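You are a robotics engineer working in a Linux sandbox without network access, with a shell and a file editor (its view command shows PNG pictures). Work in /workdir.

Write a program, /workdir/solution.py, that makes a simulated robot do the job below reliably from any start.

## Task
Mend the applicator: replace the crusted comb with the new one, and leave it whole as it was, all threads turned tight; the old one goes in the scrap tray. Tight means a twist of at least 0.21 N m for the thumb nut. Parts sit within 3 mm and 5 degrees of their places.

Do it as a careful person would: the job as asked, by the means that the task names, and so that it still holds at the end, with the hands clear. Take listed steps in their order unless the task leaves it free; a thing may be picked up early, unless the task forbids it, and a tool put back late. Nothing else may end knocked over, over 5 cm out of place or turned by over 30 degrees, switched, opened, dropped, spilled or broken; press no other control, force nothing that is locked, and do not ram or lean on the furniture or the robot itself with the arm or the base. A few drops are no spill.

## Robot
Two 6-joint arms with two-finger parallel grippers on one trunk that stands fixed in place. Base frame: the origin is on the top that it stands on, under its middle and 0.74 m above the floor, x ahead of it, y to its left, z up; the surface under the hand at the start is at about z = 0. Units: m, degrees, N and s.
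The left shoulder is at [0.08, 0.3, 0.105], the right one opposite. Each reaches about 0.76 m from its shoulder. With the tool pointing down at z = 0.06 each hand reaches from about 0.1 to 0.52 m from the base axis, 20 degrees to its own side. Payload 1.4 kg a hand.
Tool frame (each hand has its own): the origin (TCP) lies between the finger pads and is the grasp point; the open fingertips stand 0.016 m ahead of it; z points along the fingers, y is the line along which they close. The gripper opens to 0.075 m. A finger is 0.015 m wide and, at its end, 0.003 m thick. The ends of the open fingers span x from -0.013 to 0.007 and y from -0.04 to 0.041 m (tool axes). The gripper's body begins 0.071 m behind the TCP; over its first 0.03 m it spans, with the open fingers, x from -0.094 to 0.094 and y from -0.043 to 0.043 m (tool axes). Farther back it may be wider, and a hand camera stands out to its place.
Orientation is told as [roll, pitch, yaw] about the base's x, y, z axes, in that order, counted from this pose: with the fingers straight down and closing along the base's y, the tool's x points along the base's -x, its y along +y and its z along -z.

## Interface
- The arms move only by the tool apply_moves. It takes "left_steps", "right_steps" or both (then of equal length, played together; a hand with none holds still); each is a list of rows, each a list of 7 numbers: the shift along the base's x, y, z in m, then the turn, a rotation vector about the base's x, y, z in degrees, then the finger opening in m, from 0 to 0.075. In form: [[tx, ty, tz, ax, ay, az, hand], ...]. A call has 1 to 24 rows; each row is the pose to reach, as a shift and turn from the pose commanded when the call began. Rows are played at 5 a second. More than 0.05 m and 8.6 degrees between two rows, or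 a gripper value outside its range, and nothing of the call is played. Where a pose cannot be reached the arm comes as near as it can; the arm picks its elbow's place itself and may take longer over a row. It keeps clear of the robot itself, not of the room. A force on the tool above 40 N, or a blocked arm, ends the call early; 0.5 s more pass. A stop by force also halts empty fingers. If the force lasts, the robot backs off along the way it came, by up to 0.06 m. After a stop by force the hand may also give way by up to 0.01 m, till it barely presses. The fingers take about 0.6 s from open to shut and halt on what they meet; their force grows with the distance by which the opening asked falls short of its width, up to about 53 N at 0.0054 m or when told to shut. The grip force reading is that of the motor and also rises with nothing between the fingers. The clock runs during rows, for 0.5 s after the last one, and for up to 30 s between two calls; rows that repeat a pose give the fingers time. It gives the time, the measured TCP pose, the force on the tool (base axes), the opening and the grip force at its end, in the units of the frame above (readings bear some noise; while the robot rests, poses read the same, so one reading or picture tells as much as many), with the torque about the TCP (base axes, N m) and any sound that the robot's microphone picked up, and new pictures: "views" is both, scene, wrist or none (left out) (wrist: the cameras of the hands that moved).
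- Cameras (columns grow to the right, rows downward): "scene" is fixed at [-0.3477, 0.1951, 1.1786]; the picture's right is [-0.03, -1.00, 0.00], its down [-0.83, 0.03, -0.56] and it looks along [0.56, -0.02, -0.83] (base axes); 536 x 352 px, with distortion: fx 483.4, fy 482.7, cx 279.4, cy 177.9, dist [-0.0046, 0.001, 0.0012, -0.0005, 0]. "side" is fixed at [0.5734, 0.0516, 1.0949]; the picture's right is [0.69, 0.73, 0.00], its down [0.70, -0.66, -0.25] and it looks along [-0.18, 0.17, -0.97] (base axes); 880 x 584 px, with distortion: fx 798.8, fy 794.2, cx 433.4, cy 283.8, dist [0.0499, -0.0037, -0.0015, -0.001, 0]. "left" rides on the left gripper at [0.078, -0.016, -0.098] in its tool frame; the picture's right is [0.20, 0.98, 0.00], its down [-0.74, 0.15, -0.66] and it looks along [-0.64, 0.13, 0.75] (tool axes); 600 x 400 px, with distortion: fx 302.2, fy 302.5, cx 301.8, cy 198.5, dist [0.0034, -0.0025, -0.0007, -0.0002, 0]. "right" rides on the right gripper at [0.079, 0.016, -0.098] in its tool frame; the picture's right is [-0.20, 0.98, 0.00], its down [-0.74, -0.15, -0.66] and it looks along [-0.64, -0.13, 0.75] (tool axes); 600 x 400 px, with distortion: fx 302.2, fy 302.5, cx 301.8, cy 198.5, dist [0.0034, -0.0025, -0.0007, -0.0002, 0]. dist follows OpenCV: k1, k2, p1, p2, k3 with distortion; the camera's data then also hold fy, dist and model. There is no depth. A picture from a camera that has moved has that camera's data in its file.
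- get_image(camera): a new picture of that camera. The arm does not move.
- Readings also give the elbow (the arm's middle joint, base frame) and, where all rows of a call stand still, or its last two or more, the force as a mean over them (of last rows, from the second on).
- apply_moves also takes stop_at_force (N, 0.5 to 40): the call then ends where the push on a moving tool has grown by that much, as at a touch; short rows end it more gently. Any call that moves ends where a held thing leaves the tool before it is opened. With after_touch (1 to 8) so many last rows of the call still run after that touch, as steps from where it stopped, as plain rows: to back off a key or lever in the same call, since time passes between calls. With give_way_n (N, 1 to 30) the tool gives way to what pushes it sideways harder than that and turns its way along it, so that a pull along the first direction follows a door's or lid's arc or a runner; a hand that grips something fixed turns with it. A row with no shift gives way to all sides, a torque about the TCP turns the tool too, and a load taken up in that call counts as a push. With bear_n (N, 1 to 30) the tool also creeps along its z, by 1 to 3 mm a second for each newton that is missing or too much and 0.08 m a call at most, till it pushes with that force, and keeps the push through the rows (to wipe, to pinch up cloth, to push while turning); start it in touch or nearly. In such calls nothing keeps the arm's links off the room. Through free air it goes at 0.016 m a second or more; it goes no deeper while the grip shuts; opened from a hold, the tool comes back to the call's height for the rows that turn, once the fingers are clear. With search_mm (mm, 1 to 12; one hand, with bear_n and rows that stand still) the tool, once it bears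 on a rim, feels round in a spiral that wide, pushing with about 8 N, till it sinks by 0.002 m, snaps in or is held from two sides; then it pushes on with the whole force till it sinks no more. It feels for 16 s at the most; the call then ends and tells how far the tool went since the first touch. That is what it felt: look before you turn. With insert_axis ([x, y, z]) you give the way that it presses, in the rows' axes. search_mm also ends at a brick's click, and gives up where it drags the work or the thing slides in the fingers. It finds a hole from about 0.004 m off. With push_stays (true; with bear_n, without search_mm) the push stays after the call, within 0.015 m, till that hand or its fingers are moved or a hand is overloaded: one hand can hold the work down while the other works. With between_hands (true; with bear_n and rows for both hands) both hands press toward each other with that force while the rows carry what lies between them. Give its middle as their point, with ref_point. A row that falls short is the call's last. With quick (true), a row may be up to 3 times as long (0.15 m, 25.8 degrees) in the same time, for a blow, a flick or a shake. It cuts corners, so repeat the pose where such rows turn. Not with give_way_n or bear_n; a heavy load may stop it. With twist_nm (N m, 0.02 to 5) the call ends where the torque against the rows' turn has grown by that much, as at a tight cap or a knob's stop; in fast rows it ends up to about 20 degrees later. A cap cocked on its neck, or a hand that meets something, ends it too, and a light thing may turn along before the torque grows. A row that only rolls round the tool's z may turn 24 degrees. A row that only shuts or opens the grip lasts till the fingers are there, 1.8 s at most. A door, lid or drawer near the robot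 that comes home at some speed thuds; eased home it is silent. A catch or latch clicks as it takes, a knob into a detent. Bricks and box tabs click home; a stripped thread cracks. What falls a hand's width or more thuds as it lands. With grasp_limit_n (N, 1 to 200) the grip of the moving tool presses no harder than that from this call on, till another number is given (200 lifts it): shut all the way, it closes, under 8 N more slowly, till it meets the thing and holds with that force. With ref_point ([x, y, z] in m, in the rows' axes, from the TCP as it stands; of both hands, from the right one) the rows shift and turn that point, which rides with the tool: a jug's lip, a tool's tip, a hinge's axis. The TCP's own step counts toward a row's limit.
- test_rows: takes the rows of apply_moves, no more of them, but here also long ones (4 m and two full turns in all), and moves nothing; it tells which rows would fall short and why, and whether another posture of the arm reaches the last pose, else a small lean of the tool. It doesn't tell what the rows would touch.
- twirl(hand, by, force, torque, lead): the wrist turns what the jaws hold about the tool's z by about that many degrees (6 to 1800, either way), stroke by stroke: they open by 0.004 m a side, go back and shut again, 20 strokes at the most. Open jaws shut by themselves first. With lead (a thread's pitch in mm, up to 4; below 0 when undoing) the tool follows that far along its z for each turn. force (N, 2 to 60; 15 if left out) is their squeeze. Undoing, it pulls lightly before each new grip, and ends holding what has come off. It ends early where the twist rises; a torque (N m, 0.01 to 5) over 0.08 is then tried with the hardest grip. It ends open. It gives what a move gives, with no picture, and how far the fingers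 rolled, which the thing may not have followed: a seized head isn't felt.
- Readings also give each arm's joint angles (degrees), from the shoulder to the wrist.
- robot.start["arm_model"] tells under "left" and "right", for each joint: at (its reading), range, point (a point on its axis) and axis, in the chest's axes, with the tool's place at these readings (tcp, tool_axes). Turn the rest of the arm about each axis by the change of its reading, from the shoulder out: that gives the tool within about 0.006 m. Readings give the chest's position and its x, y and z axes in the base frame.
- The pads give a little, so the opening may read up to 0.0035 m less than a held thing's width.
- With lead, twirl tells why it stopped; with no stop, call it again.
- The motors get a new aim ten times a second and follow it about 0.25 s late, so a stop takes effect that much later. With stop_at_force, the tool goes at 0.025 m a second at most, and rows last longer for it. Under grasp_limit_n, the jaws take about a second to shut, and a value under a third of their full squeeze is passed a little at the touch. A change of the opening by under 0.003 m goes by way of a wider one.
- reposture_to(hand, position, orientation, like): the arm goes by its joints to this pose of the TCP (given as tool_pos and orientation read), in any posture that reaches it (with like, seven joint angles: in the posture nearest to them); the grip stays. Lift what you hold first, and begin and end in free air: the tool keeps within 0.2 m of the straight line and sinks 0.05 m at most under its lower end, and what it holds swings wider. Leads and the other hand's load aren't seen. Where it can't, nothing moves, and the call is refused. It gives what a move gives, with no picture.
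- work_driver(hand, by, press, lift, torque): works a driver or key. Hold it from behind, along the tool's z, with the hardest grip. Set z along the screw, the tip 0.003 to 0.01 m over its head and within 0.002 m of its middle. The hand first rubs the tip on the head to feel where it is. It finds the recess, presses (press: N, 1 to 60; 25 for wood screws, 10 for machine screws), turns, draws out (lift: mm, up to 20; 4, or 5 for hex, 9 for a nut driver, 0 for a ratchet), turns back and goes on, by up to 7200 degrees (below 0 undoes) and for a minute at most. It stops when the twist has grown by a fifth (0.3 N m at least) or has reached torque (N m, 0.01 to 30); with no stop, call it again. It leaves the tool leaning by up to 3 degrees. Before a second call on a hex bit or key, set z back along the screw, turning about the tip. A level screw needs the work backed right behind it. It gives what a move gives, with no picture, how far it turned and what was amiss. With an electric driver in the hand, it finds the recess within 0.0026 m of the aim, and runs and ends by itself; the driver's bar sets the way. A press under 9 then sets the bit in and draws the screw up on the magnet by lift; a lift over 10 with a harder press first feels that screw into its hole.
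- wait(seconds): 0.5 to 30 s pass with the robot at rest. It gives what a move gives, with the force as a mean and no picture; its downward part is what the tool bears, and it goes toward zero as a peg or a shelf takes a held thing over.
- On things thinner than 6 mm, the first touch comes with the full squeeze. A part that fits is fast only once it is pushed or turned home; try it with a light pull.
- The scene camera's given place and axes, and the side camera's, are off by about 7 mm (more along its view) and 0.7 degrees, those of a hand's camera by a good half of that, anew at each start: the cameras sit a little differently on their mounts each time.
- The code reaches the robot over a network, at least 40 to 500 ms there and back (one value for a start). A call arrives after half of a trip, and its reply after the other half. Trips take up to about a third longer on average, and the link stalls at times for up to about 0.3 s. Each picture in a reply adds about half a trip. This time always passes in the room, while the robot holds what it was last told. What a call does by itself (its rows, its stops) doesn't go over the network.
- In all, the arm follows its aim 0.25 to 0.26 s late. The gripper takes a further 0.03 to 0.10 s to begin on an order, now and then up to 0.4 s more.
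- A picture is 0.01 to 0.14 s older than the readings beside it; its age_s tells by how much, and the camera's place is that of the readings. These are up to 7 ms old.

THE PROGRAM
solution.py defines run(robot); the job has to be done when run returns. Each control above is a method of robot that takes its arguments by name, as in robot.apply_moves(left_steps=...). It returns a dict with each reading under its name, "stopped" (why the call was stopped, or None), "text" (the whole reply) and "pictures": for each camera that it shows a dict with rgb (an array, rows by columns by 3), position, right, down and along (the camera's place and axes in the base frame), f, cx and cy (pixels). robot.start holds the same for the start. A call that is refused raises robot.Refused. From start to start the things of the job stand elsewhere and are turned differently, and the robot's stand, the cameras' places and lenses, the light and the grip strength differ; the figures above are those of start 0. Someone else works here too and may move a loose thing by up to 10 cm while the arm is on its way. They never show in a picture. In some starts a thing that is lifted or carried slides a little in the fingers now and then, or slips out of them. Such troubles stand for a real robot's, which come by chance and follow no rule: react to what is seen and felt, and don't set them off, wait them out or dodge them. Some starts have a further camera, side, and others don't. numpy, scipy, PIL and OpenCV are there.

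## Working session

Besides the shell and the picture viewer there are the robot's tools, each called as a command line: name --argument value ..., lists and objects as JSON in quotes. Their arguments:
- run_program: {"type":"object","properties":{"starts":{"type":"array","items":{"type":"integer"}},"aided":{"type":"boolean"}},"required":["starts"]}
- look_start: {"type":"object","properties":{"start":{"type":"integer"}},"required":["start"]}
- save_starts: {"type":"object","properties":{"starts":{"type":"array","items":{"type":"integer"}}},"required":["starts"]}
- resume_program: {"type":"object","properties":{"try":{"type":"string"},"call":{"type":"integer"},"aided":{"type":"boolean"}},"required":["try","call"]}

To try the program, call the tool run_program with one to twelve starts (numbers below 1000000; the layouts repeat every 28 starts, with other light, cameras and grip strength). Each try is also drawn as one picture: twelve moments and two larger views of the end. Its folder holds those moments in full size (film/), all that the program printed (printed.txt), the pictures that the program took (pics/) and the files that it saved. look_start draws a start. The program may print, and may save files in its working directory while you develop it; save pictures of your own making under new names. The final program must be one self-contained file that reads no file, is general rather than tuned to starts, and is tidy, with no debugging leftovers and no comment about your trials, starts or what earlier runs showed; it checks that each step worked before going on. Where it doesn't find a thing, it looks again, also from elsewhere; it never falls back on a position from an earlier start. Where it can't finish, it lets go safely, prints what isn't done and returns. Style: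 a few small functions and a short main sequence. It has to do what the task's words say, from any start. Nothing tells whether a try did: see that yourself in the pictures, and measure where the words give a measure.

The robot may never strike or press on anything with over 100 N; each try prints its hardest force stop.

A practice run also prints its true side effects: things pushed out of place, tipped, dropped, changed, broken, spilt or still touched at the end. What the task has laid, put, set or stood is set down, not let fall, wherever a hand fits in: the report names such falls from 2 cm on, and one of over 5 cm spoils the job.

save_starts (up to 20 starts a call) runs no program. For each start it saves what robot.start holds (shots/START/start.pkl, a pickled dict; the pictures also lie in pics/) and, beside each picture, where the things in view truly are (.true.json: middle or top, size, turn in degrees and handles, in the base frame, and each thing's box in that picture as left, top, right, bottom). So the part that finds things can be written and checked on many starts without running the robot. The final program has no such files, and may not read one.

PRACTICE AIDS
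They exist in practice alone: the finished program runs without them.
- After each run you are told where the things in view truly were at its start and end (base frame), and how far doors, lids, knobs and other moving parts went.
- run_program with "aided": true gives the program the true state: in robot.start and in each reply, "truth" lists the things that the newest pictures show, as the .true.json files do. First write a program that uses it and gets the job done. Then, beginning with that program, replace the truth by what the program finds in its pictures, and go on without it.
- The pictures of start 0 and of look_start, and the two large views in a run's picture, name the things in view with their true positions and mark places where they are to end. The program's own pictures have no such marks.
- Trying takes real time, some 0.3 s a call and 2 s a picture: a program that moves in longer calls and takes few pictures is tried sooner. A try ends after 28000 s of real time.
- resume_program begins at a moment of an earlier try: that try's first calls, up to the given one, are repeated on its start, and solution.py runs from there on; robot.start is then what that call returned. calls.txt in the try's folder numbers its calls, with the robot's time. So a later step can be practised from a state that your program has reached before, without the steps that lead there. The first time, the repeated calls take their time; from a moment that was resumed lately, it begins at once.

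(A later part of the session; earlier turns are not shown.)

run_program --starts '[2,7]' --aided true

```text
start 2: the program ran to its end; ended at 59 s after 50 calls; force stops 0; side effects: none; picture: runs/010_start2/film.png
truly, at the start (base frame, m): new comb middle [0.321, -0.213, 0.011], turned 116.0 degrees; clamp bar middle [0.32, 0.2, 0.066], turned -90.0 degrees; thumb nut middle [0.32, 0.27, 0.081], turned -90.0 degrees; thumb nut middle [0.32, 0.13, 0.081], turned -90.0 degrees; crusted comb middle [0.314, 0.2, 0.066], turned -90.0 degrees; comb scrap top [0.305, 0.52, 0.004], turned -90.0 degrees; applicator leaflet middle [0.625, 0.254, 0.133], turned -90.0 degrees; scrap tray middle [0.305, 0.52, 0.015], turned -90.0 degrees; duct tape middle [0.67, -0.3, 0.024], turned -90.0 degrees
truly, at the end (base frame, m): new comb middle [0.321, -0.213, 0.011], turned 116.0 degrees; clamp bar middle [0.32, 0.2, 0.066], turned -90.0 degrees; thumb nut middle [0.32, 0.27, 0.081], turned -90.0 degrees; thumb nut middle [0.32, 0.13, 0.081], turned -90.0 degrees; crusted comb middle [0.314, 0.2, 0.066], turned -90.0 degrees; comb scrap top [0.305, 0.52, 0.004], turned -90.0 degrees; duct tape middle [0.67, -0.3, 0.024], turned -90.0 degrees; applicator leaflet middle [0.625, 0.254, 0.133], turned -90.0 degrees; scrap tray middle [0.305, 0.52, 0.015], turned -90.0 degrees
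ze': [0.03, 0.03, 0.018], 'yaw': -90.0, 'tilt': 0, 'foot_top_z': [0.072, 0.09]}, {'name': 'crusted comb', 'centre': [0.314, 0.2, 0.066], 'size': [0.21, 0.08, 0.022], 'yaw': -90.0, 'tilt': 0, 'foot_top_z': [0.055, 0.077]}, {'name': 'comb scrap', 'top': [0.305, 0.52, 0.004], 'size': [0.264, 0.134], 'yaw': -90.0}, {'name': 'duct tape', 'centre': [0.67, -0.3, 0.024], 'size': [0.115, 0.115, 0.048], 'yaw': -90.0, 'tilt': 0, 'foot_top_z': [0.0, 0.048]}, {'name': 'applicator leaflet', 'centre': [0.625, 0.254, 0.133], 'size': [0.42, 0.193, 0.265], 'yaw': -90.0, 'tilt': 0, 'foot_top_z': [0.0, 0.265]}, {'name': 'scrap tray', 'centre': [0.305, 0.52, 0.015], 'size': [0.27, 0.14, 0.03], 'yaw': -90.0, 'tilt': 0, 'foot_top_z': [0.0, 0.03]}], 'pictures': {}}
{'stopped': None, 'text': "left hand would fall short: row 1 (row 1: the arm would meet the robot's body; short by 0.034 m and 0.0 degrees; no clear posture reaches the last pose from here; it does with the tool turned by [-1.0, 30.0, 0.0] degrees about the base axes)", 'left hand would fall short': "row 1 (row 1: the arm would meet the robot's body; short by 0.034 m and 0.0 degrees; no clear posture reaches the last pose from here; it does with the tool turned by [-1.0, 30.0, 0.0] degrees about the base axes)", 'truth': [{'name': 'new comb', 'centre': [0.321, -0.213, 0.011], 'size': [0.21, 0.08, 0.022], 'yaw': 116.0, 'tilt': 0, 'foot_top_z': [0.0, 0.022]}, {'name': 'clamp bar', 'centre': [0.32, 0.2, 0.066], 'size': [0.21, 0.026, 0.012], 'yaw': -90.0, 'tilt': 0, 'foot_top_z': [0.06, 0.072]}, {'name': 'thumb nut', 'centre': [0.32, 0.27, 0.081], 'size': [0.03, 0.03, 0.018], 'yaw': -90.0, 'tilt': 0, 'foot_top_z': [0.072, 0.09]}, {'name': 'thumb nut', 'centre': [0.32, 0.13, 0.081], 'size': [0.03, 0.03, 0.018], 'yaw': -90.0, 'tilt': 0, 'foot_top_z':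 [0.072, 0.09]}, {'name': 'crusted comb', 'centre': [0.314, 0.2, 0.066], 'size': [0.21, 0.08, 0.022], 'yaw': -90.0, 'tilt': 0, 'foot_top_z': [0.055, 0.077]}, {'name': 'comb scrap', 'top': [0.305, 0.52, 0.004], 'size': [0.264, 0.134], 'yaw': -90.0}, {'name': 'duct tape', 'centre': [0.67, -0.3, 0.024], 'size': [0.115, 0.115, 0.048], 'yaw': -90.0, 'tilt': 0, 'foot_top_z': [0.0, 0.048]}, {'name': 'applicator leaflet', 'centre': [0.625, 0.254, 0.133], 'size': [0.42, 0.193, 0.265], 'yaw': -90.0, 'tilt': 0, 'foot_top_z': [0.0, 0.265]}, {'name': 'scrap tray', 'centre': [0.305, 0.52, 0.015], 'size': [0.27, 0.14, 0.03], 'yaw': -90.0, 'tilt': 0, 'foot_top_z': [0.0, 0.03]}], 'pictures': {}}

start 7: the program ran to its end; ended at 70 s after 50 calls; force stops 0; side effects: none; picture: runs/010_start7/film.png
truly, at the start (base frame, m): new comb middle [0.227, -0.117, 0.011], turned 150.0 degrees; clamp bar middle [0.32, 0.2, 0.066], turned -90.0 degrees; thumb nut middle [0.32, 0.27, 0.081], turned -90.0 degrees; thumb nut middle [0.32, 0.13, 0.081], turned -90.0 degrees; crusted comb middle [0.314, 0.2, 0.066], turned -90.0 degrees; comb scrap top [0.305, 0.52, 0.004], turned -90.0 degrees; scrap tray middle [0.305, 0.52, 0.015], turned -90.0 degrees; applicator leaflet middle [0.61, 0.104, 0.133], turned -83.0 degrees; duct tape middle [0.67, -0.3, 0.024], turned -90.0 degrees
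truly, at the end (base frame, m): new comb middle [0.227, -0.117, 0.011], turned 150.0 degrees; clamp bar middle [0.32, 0.2, 0.066], turned -90.0 degrees; thumb nut middle [0.32, 0.27, 0.081], turned -90.0 degrees; thumb nut middle [0.32, 0.13, 0.081], turned -90.0 degrees; crusted comb middle [0.314, 0.2, 0.066], turned -90.0 degrees; comb scrap top [0.305, 0.52, 0.004], turned -90.0 degrees; duct tape middle [0.67, -0.3, 0.024], turned -90.0 degrees; applicator leaflet middle [0.61, 0.104, 0.133], turned -83.0 degrees; scrap tray middle [0.305, 0.52, 0.015], turned -90.0 degrees
size': [0.03, 0.03, 0.018], 'yaw': -90.0, 'tilt': 0, 'foot_top_z': [0.072, 0.09]}, {'name': 'crusted comb', 'centre': [0.314, 0.2, 0.066], 'size': [0.21, 0.08, 0.022], 'yaw': -90.0, 'tilt': 0, 'foot_top_z': [0.055, 0.077]}, {'name': 'comb scrap', 'top': [0.305, 0.52, 0.004], 'size': [0.264, 0.134], 'yaw': -90.0}, {'name': 'duct tape', 'centre': [0.67, -0.3, 0.024], 'size': [0.115, 0.115, 0.048], 'yaw': -90.0, 'tilt': 0, 'foot_top_z': [0.0, 0.048]}, {'name': 'applicator leaflet', 'centre': [0.61, 0.104, 0.133], 'size': [0.42, 0.193, 0.265], 'yaw': -83.0, 'tilt': 0, 'foot_top_z': [0.0, 0.265]}, {'name': 'scrap tray', 'centre': [0.305, 0.52, 0.015], 'size': [0.27, 0.14, 0.03], 'yaw': -90.0, 'tilt': 0, 'foot_top_z': [0.0, 0.03]}], 'pictures': {}}
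{'stopped': None, 'text': "left hand would fall short: row 1 (row 1: the arm would meet the robot's body; short by 0.034 m and 0.0 degrees; no clear posture reaches the last pose from here; it does with the tool turned by [-1.0, 30.0, 0.0] degrees about the base axes)", 'left hand would fall short': "row 1 (row 1: the arm would meet the robot's body; short by 0.034 m and 0.0 degrees; no clear posture reaches the last pose from here; it does with the tool turned by [-1.0, 30.0, 0.0] degrees about the base axes)", 'truth': [{'name': 'new comb', 'centre': [0.227, -0.117, 0.011], 'size': [0.21, 0.08, 0.022], 'yaw': 150.0, 'tilt': 0, 'foot_top_z': [0.0, 0.022]}, {'name': 'clamp bar', 'centre': [0.32, 0.2, 0.066], 'size': [0.21, 0.026, 0.012], 'yaw': -90.0, 'tilt': 0, 'foot_top_z': [0.06, 0.072]}, {'name': 'thumb nut', 'centre': [0.32, 0.27, 0.081], 'size': [0.03, 0.03, 0.018], 'yaw': -90.0, 'tilt': 0, 'foot_top_z': [0.072, 0.09]}, {'name': 'thumb nut', 'centre': [0.32, 0.13, 0.081], 'size': [0.03, 0.03, 0.018], 'yaw': -90.0, 'tilt': 0, 'foot_top_z': [0.072, 0.09]}, {'name': 'crusted comb', 'centre': [0.314, 0.2, 0.066], 'size': [0.21, 0.08, 0.022], 'yaw': -90.0, 'tilt': 0, 'foot_top_z': [0.055, 0.077]}, {'name': 'comb scrap', 'top': [0.305, 0.52, 0.004], 'size': [0.264, 0.134], 'yaw': -90.0}, {'name': 'duct tape', 'centre': [0.67, -0.3, 0.024], 'size': [0.115, 0.115, 0.048], 'yaw': -90.0, 'tilt': 0, 'foot_top_z': [0.0, 0.048]}, {'name': 'applicator leaflet', 'centre': [0.61, 0.104, 0.133], 'size': [0.42, 0.193, 0.265], 'yaw': -83.0, 'tilt': 0, 'foot_top_z': [0.0, 0.265]}, {'name': 'scrap tray', 'centre': [0.305, 0.52, 0.015], 'size': [0.27, 0.14, 0.03], 'yaw': -90.0, 'tilt': 0, 'foot_top_z': [0.0, 0.03]}], 'pictures': {}}
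```

```bash
ls -l --time-style=full-iso /workdir/runs/010*/log.pkl
```

```text
-rw-r--r-- 1 agent agent 144248 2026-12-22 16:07:53.600704599 +0000 /workdir/runs/010_start2/log.pkl
-rw-r--r-- 1 agent agent 144536 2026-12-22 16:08:02.735483625 +0000 /workdir/runs/010_start7/log.pkl
```

```bash
cd /workdir; head -9 runs/010_start2/printed.txt | cut -c1-600; head -9 runs/010_start7/printed.txt | cut -c1-600; ls; ls dev runs; wc -l dev/*
```

```text
hold -0.7  1.0  1.6 -0.1|-0.9  1.1  1.7 -0.1|-0.9  1.1  1.6 -0.1|-0.9  1.1  1.6 -0.1|
hold -0.6 -0.7 -3.1 -0.0|-0.1 -0.0 -3.2 -0.0|-0.1 -0.0 -3.1 -0.0|-0.1  0.1 -3.1 -0.0|
hold  0.5  0.2 -2.3 -0.2| 0.4 -0.0 -1.2 -0.1| 0.4 -0.0 -1.2 -0.1| 0.4 -0.0 -1.2 -0.1|
gain -1.4  1.4 -0.5  0.1| 0.0 -0.0 -0.3  0.1| 0.9 -0.7  0.3 -0.1| 0.9 -0.8  0.5 -0.1| 1.2 -0.5  0.6  0.1|-0.5  0.3 -1.2  0.1|-0.8  1.5 -0.5  0.2|
gain -0.5 -0.8 -1.6  0.2|-0.6  0.6 -0.8 -0.1|-0.4  0.2 -0.8 -0.1| 0.6  0.2  0.4 -0.2| 0.7 -0.2  1.2 -0.1|-0.6  0.3  0.9  0.0| 0.1  0.6  0.6 -0.1|
gain  2.1 -0.2 -0.8  0.1| 0.6  0.3 -0.7  0.3| 0.1 -0.4 -0.1 -0.2| 0.1 -0.4 -0.1 -0.1| 0.3  0.3  0.2  0.1| 0.0  0.2  0.1 -0.0|-0.6 -0.6  0.1 -0.1|
dither -0.4  0.4  1.7  0.1|-0.5  0.9  1.0 -0.0|-0.7 -0.5 -0.6 -0.0| 0.7 -0.3  0.6 -0.0|
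dither -1.5 -0.6  0.8 -0.4|-0.3  1.1 -0.5 -0.2|-0.4 -0.8  1.1  0.1| 0.3  0.4 -0.2  0.3|
dither  0.8  1.0 -0.6 -0.3|-1.5  0.4 -0.3 -0.1| 0.6 -0.1  0.1  0.2|-0.2 -0.1  0.7  0.2|
hold -0.6  0.8  1.7 -0.1|-0.2  0.7  1.7 -0.2|-0.2  0.7  1.7 -0.2|-0.2  0.7  1.7 -0.2|
hold -1.9 -0.0 -3.6  0.1|-1.3  0.4 -3.4  0.1|-1.3  0.4 -3.4  0.1|-1.3  0.4 -3.3  0.1|
hold -0.1  0.5 -1.6 -0.3|-0.1  0.5 -1.7 -0.3|-0.1  0.5 -1.7 -0.3|-0.1  0.5 -1.7 -0.3|
gain -2.0  1.2 -1.3  0.2|-0.4  0.7  0.1 -0.1| 0.8 -1.4 -0.1 -0.1| 1.0 -0.5 -0.2  0.1| 0.3 -0.6 -0.2  0.1| 0.3 -0.5 -0.2 -0.1| 0.4  0.2  0.3 -0.2|
gain  0.9 -1.0 -1.3 -0.2|-0.7  0.5  0.3 -0.1|-1.0  0.2 -0.2 -0.1|-0.6  0.6 -0.5  0.1|-0.7 -0.6  0.1 -0.1| 0.4  0.0  0.5  0.1| 1.3  0.1  2.0  0.1|
gain  0.8 -0.7 -1.0  0.1|-0.6  0.2 -1.0 -0.0|-0.4  0.5  0.8 -0.0| 0.2  0.1  1.3 -0.0|-0.2  0.0  0.8 -0.0|-0.6  0.3 -0.5 -0.0|-0.3  0.3 -0.6 -0.0|
dither  0.2  0.3 -0.3  0.1|-0.1  0.4 -0.7  0.1| 0.4 -0.1 -1.5 -0.1|-0.6 -0.7  0.8 -0.1|
dither  0.5 -0.8  2.6 -0.3|-0.3  0.8  0.9 -0.1|-0.2 -0.0 -2.7 -0.1|-0.2 -0.9  0.7 -0.2|
dither  0.9 -0.2 -0.7 -0.2| 0.6 -0.2 -1.9 -0.2|-0.5  0.7  2.6  0.3|-0.7  0.8 -1.3 -0.1|
dev
mont.py
pics
runs
shots
solution.py
start0
tmp
tools_list.py
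dev:
a1.py
a2.py
a3.py
a4.py
a5.py
a6.py
a7.py
base0.py
e1.py
e2.py
e3.py
exp0.py
vis0.py

runs:
003_start0
004_start0
004_start1
004_start19
004_start7
005_start0
006_start0
007_start0
008_start0
009_start0
010_start2
010_start7
   19 dev/a1.py
   14 dev/a2.py
   11 dev/a3.py
   60 dev/a4.py
   17 dev/a5.py
   39 dev/a6.py
    8 dev/a7.py
   38 dev/base0.py
   15 dev/e1.py
    5 dev/e2.py
   20 dev/e3.py
   60 dev/exp0.py
  154 dev/vis0.py
  460 total
```

```bash
cd /workdir; cat dev/vis0.py; cat dev/base0.py; cat dev/exp0.py
```

```text
import numpy as np, cv2, pickle
from scipy.spatial.transform import Rotation as Rot
from scipy.ndimage import map_coordinates
from scipy.optimize import least_squares
DOWN=np.diag([-1.,1,-1])
def pose(p=(0,0,0),R=np.eye(3)):
    T=np.eye(4); T[:3,:3]=R; T[:3,3]=p; return T
def rz(d): return Rot.from_euler('z',d,degrees=True).as_matrix()
def twist(v): return pose(v[:3],Rot.from_rotvec(v[3:]).as_matrix())
def untwist(T): return np.r_[T[:3,3],Rot.from_matrix(T[:3,:3]).as_rotvec()]
def show(T):
    v=untwist(T); return np.r_[v[:3]*1000,np.degrees(v[3:])].round(2)
def app(T,P): return P@T[:3,:3].T+T[:3,3]
inv=np.linalg.inv
def campose(pic):
    R=np.array([pic['right'],pic['down'],pic['along']]).T
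    return pose(pic['position'],Rot.from_matrix(R).as_matrix())
def toolpose(rep,h): return pose(rep[h+'_tool_pos'],Rot.from_euler('xyz',rep[h+'_orientation'],degrees=True).as_matrix()@DOWN)
class View:
    def __init__(s,pic):
        s.K=np.array([[pic['f'],0,pic['cx']],[0,pic.get('fy',pic['f']),pic['cy']],[0,0,1]])
        s.rgb=cv2.undistort(np.ascontiguousarray(pic['rgb']),s.K,np.array(pic.get('dist',np.zeros(5)),float))
        s.T=campose(pic)
        g=cv2.GaussianBlur(np.sqrt(s.rgb.astype(np.float32)+10)*16,(0,0),0.8)
        s.gx=cv2.Sobel(g,cv2.CV_32F,1,0)/8; s.gy=cv2.Sobel(g,cv2.CV_32F,0,1)/8
        s.mask=np.ones(g.shape[:2],np.uint8); s.mask[:3]=0;s.mask[-3:]=0;s.mask[:,:3]=0;s.mask[:,-3:]=0
    def px(s,P): return P[...,:2]/np.maximum(P[...,2:],1e-3)*[s.K[0,0],s.K[1,1]]+s.K[:2,2]
    def edge(s,uv,n):
        m=uv.astype(np.float32)
        gx=cv2.remap(s.gx,m,None,cv2.INTER_LINEAR); gy=cv2.remap(s.gy,m,None,cv2.INTER_LINEAR)
        a=np.linalg.norm(gx*n[:,None,0:1]+gy*n[:,None,1:2],axis=-1); b=np.linalg.norm(gx*n[:,None,1:2]-gy*n[:,None,0:1],axis=-1)
        return np.maximum(a-b,0)*cv2.remap(s.mask,m,None,cv2.INTER_NEAREST)
def line(a,b,n):
    a=np.array(a,float);b=np.array(b,float);t=(np.arange(n)+1)/(n+1) if n<4 else (np.arange(n)+.5)/n
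    return np.c_[a+t[:,None]*(b-a),np.tile((b-a)/np.linalg.norm(b-a),(n,1))]
def ring(x,y,z,r,n):
    a=np.arange(n)*2*np.pi/n
    return np.c_[x+r*np.cos(a),y+r*np.sin(a),z+0*a,-np.sin(a),np.cos(a),0*a]
def hidden(P,eye,boxes,cyls):
    D=eye-P; h=np.zeros(len(P),bool); e=1.5e-4
    D=np.where(abs(D)<1e-9,1e-9,D)
    for lo,hi in boxes:
        a=(np.array(lo)+e-P)/D;b=(np.array(hi)-e-P)/D
        h|=np.maximum(np.minimum(a,b).max(1),0)<np.minimum(np.maximum(a,b).min(1),1)
    for x,y,r,z0,z1 in cyls:
        a=(z0+e-P[:,2])/D[:,2];b=(z1-e-P[:,2])/D[:,2]
        t0=np.maximum(np.minimum(a,b),0);t1=np.maximum(a,b)
        Q=P[:,:2]-[x,y];t=np.clip(-(Q*D[:,:2]).sum(1)/(D[:,:2]**2).sum(1),t0,t1)
        h|=(t0<t1)&(np.linalg.norm(Q+t[:,None]*D[:,:2],axis=1)<r-e)
    return h
def visible(v,T,model):
    eye=inv(T)[:3,3]
    E,boxes,cyls=model(eye)
    P=app(T,E[:,:3]);uv=v.px(P);H,W=v.mask.shape
    ok=~hidden(E[:,:3],eye,boxes,cyls)&(P[:,2]>0.02)&(v.mask[np.clip(uv[:,1],0,H-1).astype(int),np.clip(uv[:,0],0,W-1).astype(int)]>0)
    return E,ok
def normals(v,T,E):
    uv=v.px(app(T,E[:,:3]));t=v.px(app(T,E[:,:3]+1e-4*E[:,3:]))-uv;t/=np.linalg.norm(t,axis=1)[:,None]+1e-12
    return uv,np.c_[-t[:,1],t[:,0]]
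def match(v,uv,n,reach):
    s=np.arange(-reach,reach+.01,0.25)
    e=v.edge(uv[:,None]+s[None,:,None]*n[:,None],n)
    e=cv2.GaussianBlur(e,(9,1),1.5)
    pk=np.zeros(e.shape,bool);pk[:,1:-1]=(e[:,1:-1]>=e[:,:-2])&(e[:,1:-1]>e[:,2:])
    sc=pk*(e/(e+4))*np.exp(-.5*(s/(.6*reach))**2)
    k=sc.argmax(1);i=np.arange(len(k));st=e[i,k]*pk[i,k]
    return s[k],st**2/(st**2+9)
def refine(v,T,model,reaches=(8,6,4,3,2,2,2)):
    for r in reaches:
        E,ok=visible(v,T,model);E=E[ok];uv,n=normals(v,T,E);d,w=match(v,uv,n,r)
        J=np.stack([((v.px(app(T@twist(np.eye(6)[k]*1e-5),E[:,:3]))-uv)*n).sum(1)/1e-5 for k in range(6)],1)
        x=np.zeros(6)
        for it in range(4):
            res=d-J@x;ww=w/(1+(res/(r/4))**2)
            x=np.linalg.solve(J.T@(J*ww[:,None])+np.diag([1e4]*3+[1e2]*3),J.T@(ww*d))
        T=T@twist(x)
    return T,(w*(abs(res)<1)).mean()
def coarse(v,T,model,reach=36):
    E,ok=visible(v,T,model);E=E[ok][::2];best=[]
    g=np.arange(-reach,reach+1,2.);S=np.stack(np.meshgrid(g,g),-1).reshape(-1,2)
    for a in (-6,-4,-2,0,2,4,6):
        T1=pose(R=rz(a))@T;uv,n=normals(v,T1,E);e=v.edge(uv[:,None]+S[None],n);sc=(e/(e+4)).mean(0);k=sc.argmax()
        best.append((sc[k],twist(np.r_[0,0,0,-S[k,1]/v.K[0,0],S[k,0]/v.K[0,0],0])@T1))
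    best.sort(key=lambda b:-b[0])
    return max((refine(v,b[1],model,(12,10,8,6,4,3,2,2,2)) for b in best[:4]),key=lambda r:r[1])
def draw(v,T,model,im=None,k=2,col=(0,255,255)):
    if im is None:
        im=v.rgb[...,::-1].copy();im[v.mask==0,1]//=2
        im=cv2.resize(im,None,fx=k,fy=k,interpolation=cv2.INTER_CUBIC)
    E,ok=visible(v,T,model)
    for u in v.px(app(T,E[ok,:3])): cv2.circle(im,tuple(np.round(((u+.5)*k-.5)*16).astype(int)),14,col,-1,cv2.LINE_AA,4)
    return im
def boxe(lo,hi,nx,ny,nz,skip=()):
    L=[]
    for z in (lo[2],hi[2]):
        for y in (lo[1],hi[1]): L.append(line((lo[0],y,z),(hi[0],y,z),nx))
        for x in (lo[0],hi[0]): L.append(line((x,lo[1],z),(x,hi[1],z),ny))
    for x in (lo[0],hi[0]):
        for y in (lo[1],hi[1]):
            if nz: L.append(line((x,y,lo[2]),(x,y,hi[2]),nz))
    return L
def cyle(x,y,r,z0,z1,eye,n,m):
    d=eye[:2]-[x,y];a=np.arctan2(d[1],d[0]);b=np.arccos(min(1,r/np.linalg.norm(d)))
    return [ring(x,y,z0,r,n),ring(x,y,z1,r,n)]+[line((x+r*np.cos(c),y+r*np.sin(c),z0),(x+r*np.cos(c),y+r*np.sin(c),z1),m) for c in (a+b,a-b)]
G=dict(tw=.01,td=.011,ty=-.046,ry0=.024,ry1=.034,nz0=.079,nr=.0146,nh=.0043,bw=.013,nz1=.09,hr=.005,ct=.005,rh=.022)
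def comb(g,z0,eye):
    z=z0+g['ct'];p=(.21-g['tw'])/10;y0=g['ty'];y1=y0+g['td'];L=[];B=[]
    for i in range(11):
        a=-.105+i*p;b=a+g['tw'];B.append(((a,y0,z0),(b,y1+.001,z)))
        for zz in (z,z0):
            L+=[line((a,y0,zz),(b,y0,zz),2),line((a,y0,zz),(a,y1,zz),3),line((b,y0,zz),(b,y1,zz),3)]
            if i<10:L.append(line((b,y1,zz),(a+p,y1,zz),2))
    r0,r1,t=g['ry0'],g['ry1'],z0+g['rh']
    for x in(-.105,.105): L+=[line((x,y1,z),(x,r0,z),14),line((x,y1,z0),(x,r1,z0),14),line((x,r0,z),(x,r0,t),4),line((x,r1,z0),(x,r1,t),4),line((x,r0,t),(x,r1,t),3)]
    for y,zz in((r0,z),(r0,t),(r1,t),(r1,z0)):L.append(line((-.105,y,zz),(.105,y,zz),40))
    L+=[ring(x,0,z,g['hr'],14) for x in(-.07,.07)]
    return L,B+[((-.105,y1,z0),(.105,r1,z)),((-.105,r0,z0),(.105,r1,t))]
def top(g):
    def m(eye):
        L,B=comb(g,.055,eye);lo,hi=(-.105,-g['bw'],.06),(.105,g['bw'],.072);B.append((lo,hi));L+=boxe(lo,hi,40,6,3);C=[]
        for x in(-.07,.07):
            C.append((x,0,g['nr'],g['nz0'],g['nz1']));L+=cyle(*C[-1],eye,30,3)+[ring(x,0,g['nz1'],g['nh'],12)]
        return np.vstack(L),B,C
    return m
def bundle(items,g,keys,iters=4):
    """items: [view,T,maker]"""
    g=dict(g)
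    for it in range(iters):
        rows=[];rhs=[];N=len(items)
        for i,(v,T,mk) in enumerate(items):
            E,ok=visible(v,T,mk(g));E=E[ok];uv,n=normals(v,T,E);d,w=match(v,uv,n,3 if it<2 else 2);eye=inv(T)[:3,3]
            J=np.zeros((len(E),6*N+len(keys)))
            for k in range(6):J[:,6*i+k]=((v.px(app(T@twist(np.eye(6)[k]*1e-5),E[:,:3]))-uv)*n).sum(1)/1e-5
            for k,key in enumerate(keys):J[:,6*N+k]=((v.px(app(T,mk({**g,key:g[key]+1e-5})(eye)[0][ok,:3]))-uv)*n).sum(1)/1e-5
            rows.append(J);rhs.append(np.c_[d,w])
        J=np.vstack(rows);d,w=np.vstack(rhs).T;x=np.zeros(J.shape[1])
        for _ in range(5):
            ww=w/(1+((d-J@x)/.6)**2);x=np.linalg.solve(J.T@(J*ww[:,None])+np.eye(len(x))*1e2,J.T@(ww*d))
        for i in range(N):items[i][1]=items[i][1]@twist(x[6*i:6*i+6])
        for k,key in enumerate(keys):g[key]+=x[6*N+k]
    print({k:round(float(g[k])*1000,2) for k in keys})
    return g
def rectify(v,T,z,x0,x1,y0,y1,k=6,grid=10,plane='z'):
    xs=np.arange(x0*k,x1*k)/k/1000;ys=np.arange(y1*k,y0*k,-1)/k/1000
    X,Y=np.meshgrid(xs,ys)
    P=np.stack({'z':[X,Y,0*X+z],'y':[X,0*X+z,Y],'x':[0*X+z,X,Y]}[plane],-1)
    im=cv2.remap(v.rgb[...,::-1].copy(),v.px(app(T,P)).astype(np.float32),None,cv2.INTER_CUBIC)
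    for x in range(-300,300,grid):
        if x0<=x<x1:
            cv2.putText(im,str(x),((x-x0)*k-8,10),0,.35,(0,255,255),1)
            for y in range(-300,300,grid):
                if y0<y<=y1:
                    cv2.circle(im,((x-x0)*k,(y1-y)*k),1,(0,0,255),-1);cv2.putText(im,str(y),(0,(y1-y)*k+3),0,.35,(0,255,255),1)
    return im
import numpy as np, pickle, time
from scipy.spatial.transform import Rotation as Rot
DOWN=np.diag([-1.,1,-1])
LOG=[]
def rz(d): return Rot.from_euler('z',d,degrees=True).as_matrix()
def rv(v): return Rot.from_rotvec(v,degrees=True).as_matrix()
class Arm:
    def __init__(s,robot,hand):
        s.r=robot; s.h=hand; s.last=robot.start; s.grip=robot.start[hand+'_opening']
        s.grip=min(0.075,s.grip)
    def note(s,tag,rep,quiet=False):
        s.last=rep; LOG.append((tag,s.h,rep))
        h=s.h
        if not quiet: print(len(LOG)-1,tag,'t',rep['t'],rep[h+'_tool_pos'],rep[h+'_orientation'],'F',rep[h+'_force'],'M',rep[h+'_moment'],rep[h+'_opening'],rep[h+'_finger_force'],rep['stopped'])
        return rep
    @property
    def p(s): return np.array(s.last[s.h+'_tool_pos'])
    @property
    def R(s): return Rot.from_euler('xyz',s.last[s.h+'_orientation'],degrees=True).as_matrix()@DOWN
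    def step(s,d,w=(0,0,0),grip=None,speed=0.03,hold=0,tag='step',**kw):
        d=np.array(d,float); w=np.array(w,float)
        if grip is not None: s.grip=grip
        n=int(max(1,np.ceil(np.linalg.norm(d)/speed),np.ceil(np.linalg.norm(w)/8)))
        rows=[[*map(float,d*k/n),*map(float,w*k/n),s.grip] for k in range(1,n+1)]
        rows+=[rows[-1]]*hold
        return s.note(tag,s.r.apply_moves(**{s.h+'_steps':rows},**kw))
    def go(s,p,R=None,n=1,**kw):
        for i in range(n):
            w=np.zeros(3) if R is None else Rot.from_matrix(R@s.R.T).as_rotvec(degrees=True)
            rep=s.step(np.array(p)-s.p,w,tag='go',**kw)
        return rep
    def pic(s,cam=None):
        rep=s.r.get_image(camera=cam or s.h); LOG.append(('pic',cam or s.h,{**s.last,**rep})); print(len(LOG)-1,'pic',cam or s.h); return rep
def save():
    pickle.dump(LOG,open('log.pkl','wb'))
def run(robot):
    try: main(robot)
    finally: save()
XL=twist(np.r_[.07853,-.01633,-.09803,np.radians([-34.36,-27.95,74.71])])@twist(np.r_[.00249,-.00064,-.00896,np.radians([.39,.31,.14])])
FV=np.array([[-10.04,-24.54,-61.67],[5.73,-24.86,-61.41],[5.77,-24.79,-53.61],[5.64,-7.29,-11.48],[5.34,-2.39,16.81],[2.98,-0.1,18.62],[-11.94,0.36,9.53],[-55.28,-2.36,-39.51],[-46.23,2.16,-29.42],[-7.05,0.11,14.83],[4.61,0.43,16.3],[5.97,2.64,15.68],[6.12,7.32,-11.58],[5.68,23.18,-48.25],[4.21,24.9,-67.68]])/1000
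A=pose([0.40305,0.16263,0],rz(-135))
np.set_printoptions(suppress=True,linewidth=160)
def handview(rep):
    v=View(rep['pictures']['left']);o=rep['left_opening'];m=np.zeros_like(v.mask)
    for W,s in((FV[:8],-1),(FV[8:],1)):
        cv2.fillPoly(m,[v.px(app(inv(XL),W+[0,s*o/2,0])).round().astype(np.int32)],1)
    m[322:,60:520]=1
    v.mask[cv2.dilate(m,np.ones((11,11)))>0]=0
    return v
class Eye(Arm):
    dp=np.zeros(3);dR=rv([1.4,1.5,-2.1])
    def true(s): return pose(s.p+s.dp,s.dR@s.R)
    def see(s,model):
        s.pic();v=handview(LOG[-1][2]);T,q=coarse(v,inv(s.true()@XL)@A,model,12);tr=A@inv(T)@inv(XL)
        s.dp=tr[:3,3]-s.p;s.dR=tr[:3,:3]@s.R.T;print('  q %.2f'%q,show(pose(s.dp,s.dR)),'in A',show(inv(A)@tr@pose(R=DOWN)))
    def aim(s,xyz,yaw,**kw):
        return s.go(app(A,np.array(xyz))-s.dp,s.dR.T@A[:3,:3]@rz(yaw)@DOWN,**kw)
    def twirl(s,**kw):
        rep=s.note('twirl',s.r.twirl(hand=s.h,**kw));print('  ',kw,{k:v for k,v in rep.items() if not k.startswith(('left_','right_','chest','text','truth'))},rep['left_joint angles']);return rep
class Abs(Eye):
    def __init__(s,*a):
        super().__init__(*a);s.C=pose(s.p,s.R)
    def play(s,Ts,grips=None,tag='play',**kw):
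        rows=[]
        for i,T in enumerate(Ts):
            if grips is not None:s.grip=grips[min(i,len(grips)-1)]
            rows.append([*map(float,T[:3,3]-s.C[:3,3]),*map(float,Rot.from_matrix(T[:3,:3]@s.C[:3,:3].T).as_rotvec(degrees=True)),s.grip])
        rep=s.note(tag,s.r.apply_moves(**{s.h+'_steps':rows},**kw),True);s.C=Ts[-1]
        h=s.h;print(len(LOG)-1,tag,rep['t'],'err',((s.p-s.C[:3,3])*1000).round(1),show(pose(R=s.R@s.C[:3,:3].T))[3:].round(1),'F',rep[h+'_force'],'M',rep[h+'_moment'],rep[h+'_opening'],rep[h+'_finger_force'],'j7',rep[h+'_joint angles'][-1],rep['stopped'] or '',{k:v for k,v in rep.items() if not k.startswith(('left','right','chest','t','pictures','stopped'))} or '')
        if rep['stopped'] or 'bear_n' in kw or 'give_way_n' in kw:s.C=pose(s.p,s.R)
        return rep
    def at(s,xyz,yaw): return pose(app(A,np.array(xyz))-s.dp,s.dR.T@A[:3,:3]@rz(yaw)@DOWN)
    def to(s,T,speed=.03,hold=0,grips=None,**kw):
        d=T[:3,3]-s.C[:3,3];w=Rot.from_matrix(T[:3,:3]@s.C[:3,:3].T).as_rotvec(degrees=True);n=int(max(1,np.ceil(np.linalg.norm(d)/speed),np.ceil(np.linalg.norm(w)/8)))
        return s.play([pose(s.C[:3,3]+d*k/n,rv(w*k/n)@s.C[:3,:3]) for k in range(1,n+1)]+[T]*hold,grips,**kw)
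    def by(s,d,**kw): return s.to(pose(d)@s.C,**kw)
    def roll(s,deg,rise=0,step=15,**kw):
        n=int(np.ceil(abs(deg)/step));return s.play([s.C@pose((0,0,-rise*k/n),rz(-deg*k/n)) for k in range(1,n+1)],tag='roll',**kw)
    def jaws(s,o,**kw): return s.play([s.C],[o],tag='jaws',**kw)
def truth(name,i=-1):
    t=[t for t in LOG[-1][2]['truth'] if t['name']==name]
    print('   truth',[((app(inv(A),np.array(u['centre']))*1000).round(1).tolist(),u['yaw'],u['tilt']) for u in t])
def stroke(L,S,back,fwd,rise,shut=.025,opn=.040,lift=0,**kw):
    """S: commanded pose at the stroke's start"""
    n=int(np.ceil(abs(back)/23.9));m=int(np.ceil(abs(fwd)/23.9))
    Ts=[S@pose(R=rz(-back))]+[S@pose(R=rz(-back*(1-k/n))) for k in range(1,n+1)]+[S,S];g=[opn]*(n+2)+[shut]
    Ts+=[S@pose((0,0,-rise*k/m),rz(-fwd*k/m)) for k in range(1,m+1)]
    if lift:Ts.append(Ts[-1]@pose((0,0,-lift)))
    return L.play(Ts,g,tag='stroke',**kw)
def settle(L,T,n=2,gain=.8):
    for i in range(n):
        d=T[:3,3]-L.p;w=Rot.from_matrix(T[:3,:3]@L.R.T).as_rotvec(degrees=True)
        if np.linalg.norm(d)<.001 and np.linalg.norm(w)<.5:break
        L.to(pose(L.C[:3,3]+gain*d,rv(gain*w)@L.C[:3,:3]),tag='settle')
def fine(L,T,**kw):
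    L.to(T,hold=1,**kw);settle(L,T)
def down(L,x,y,z,yaw,opn):
    L.to(L.at([x,y,.125],yaw));L.to(L.at([x,y,z+.012],yaw));L.to(L.at([x,y,z-.003],yaw),speed=.006);L.jaws(opn);L.by([0,0,.04]);L.pic();L.to(L.at([x,y,.125],yaw));L.pic()
```

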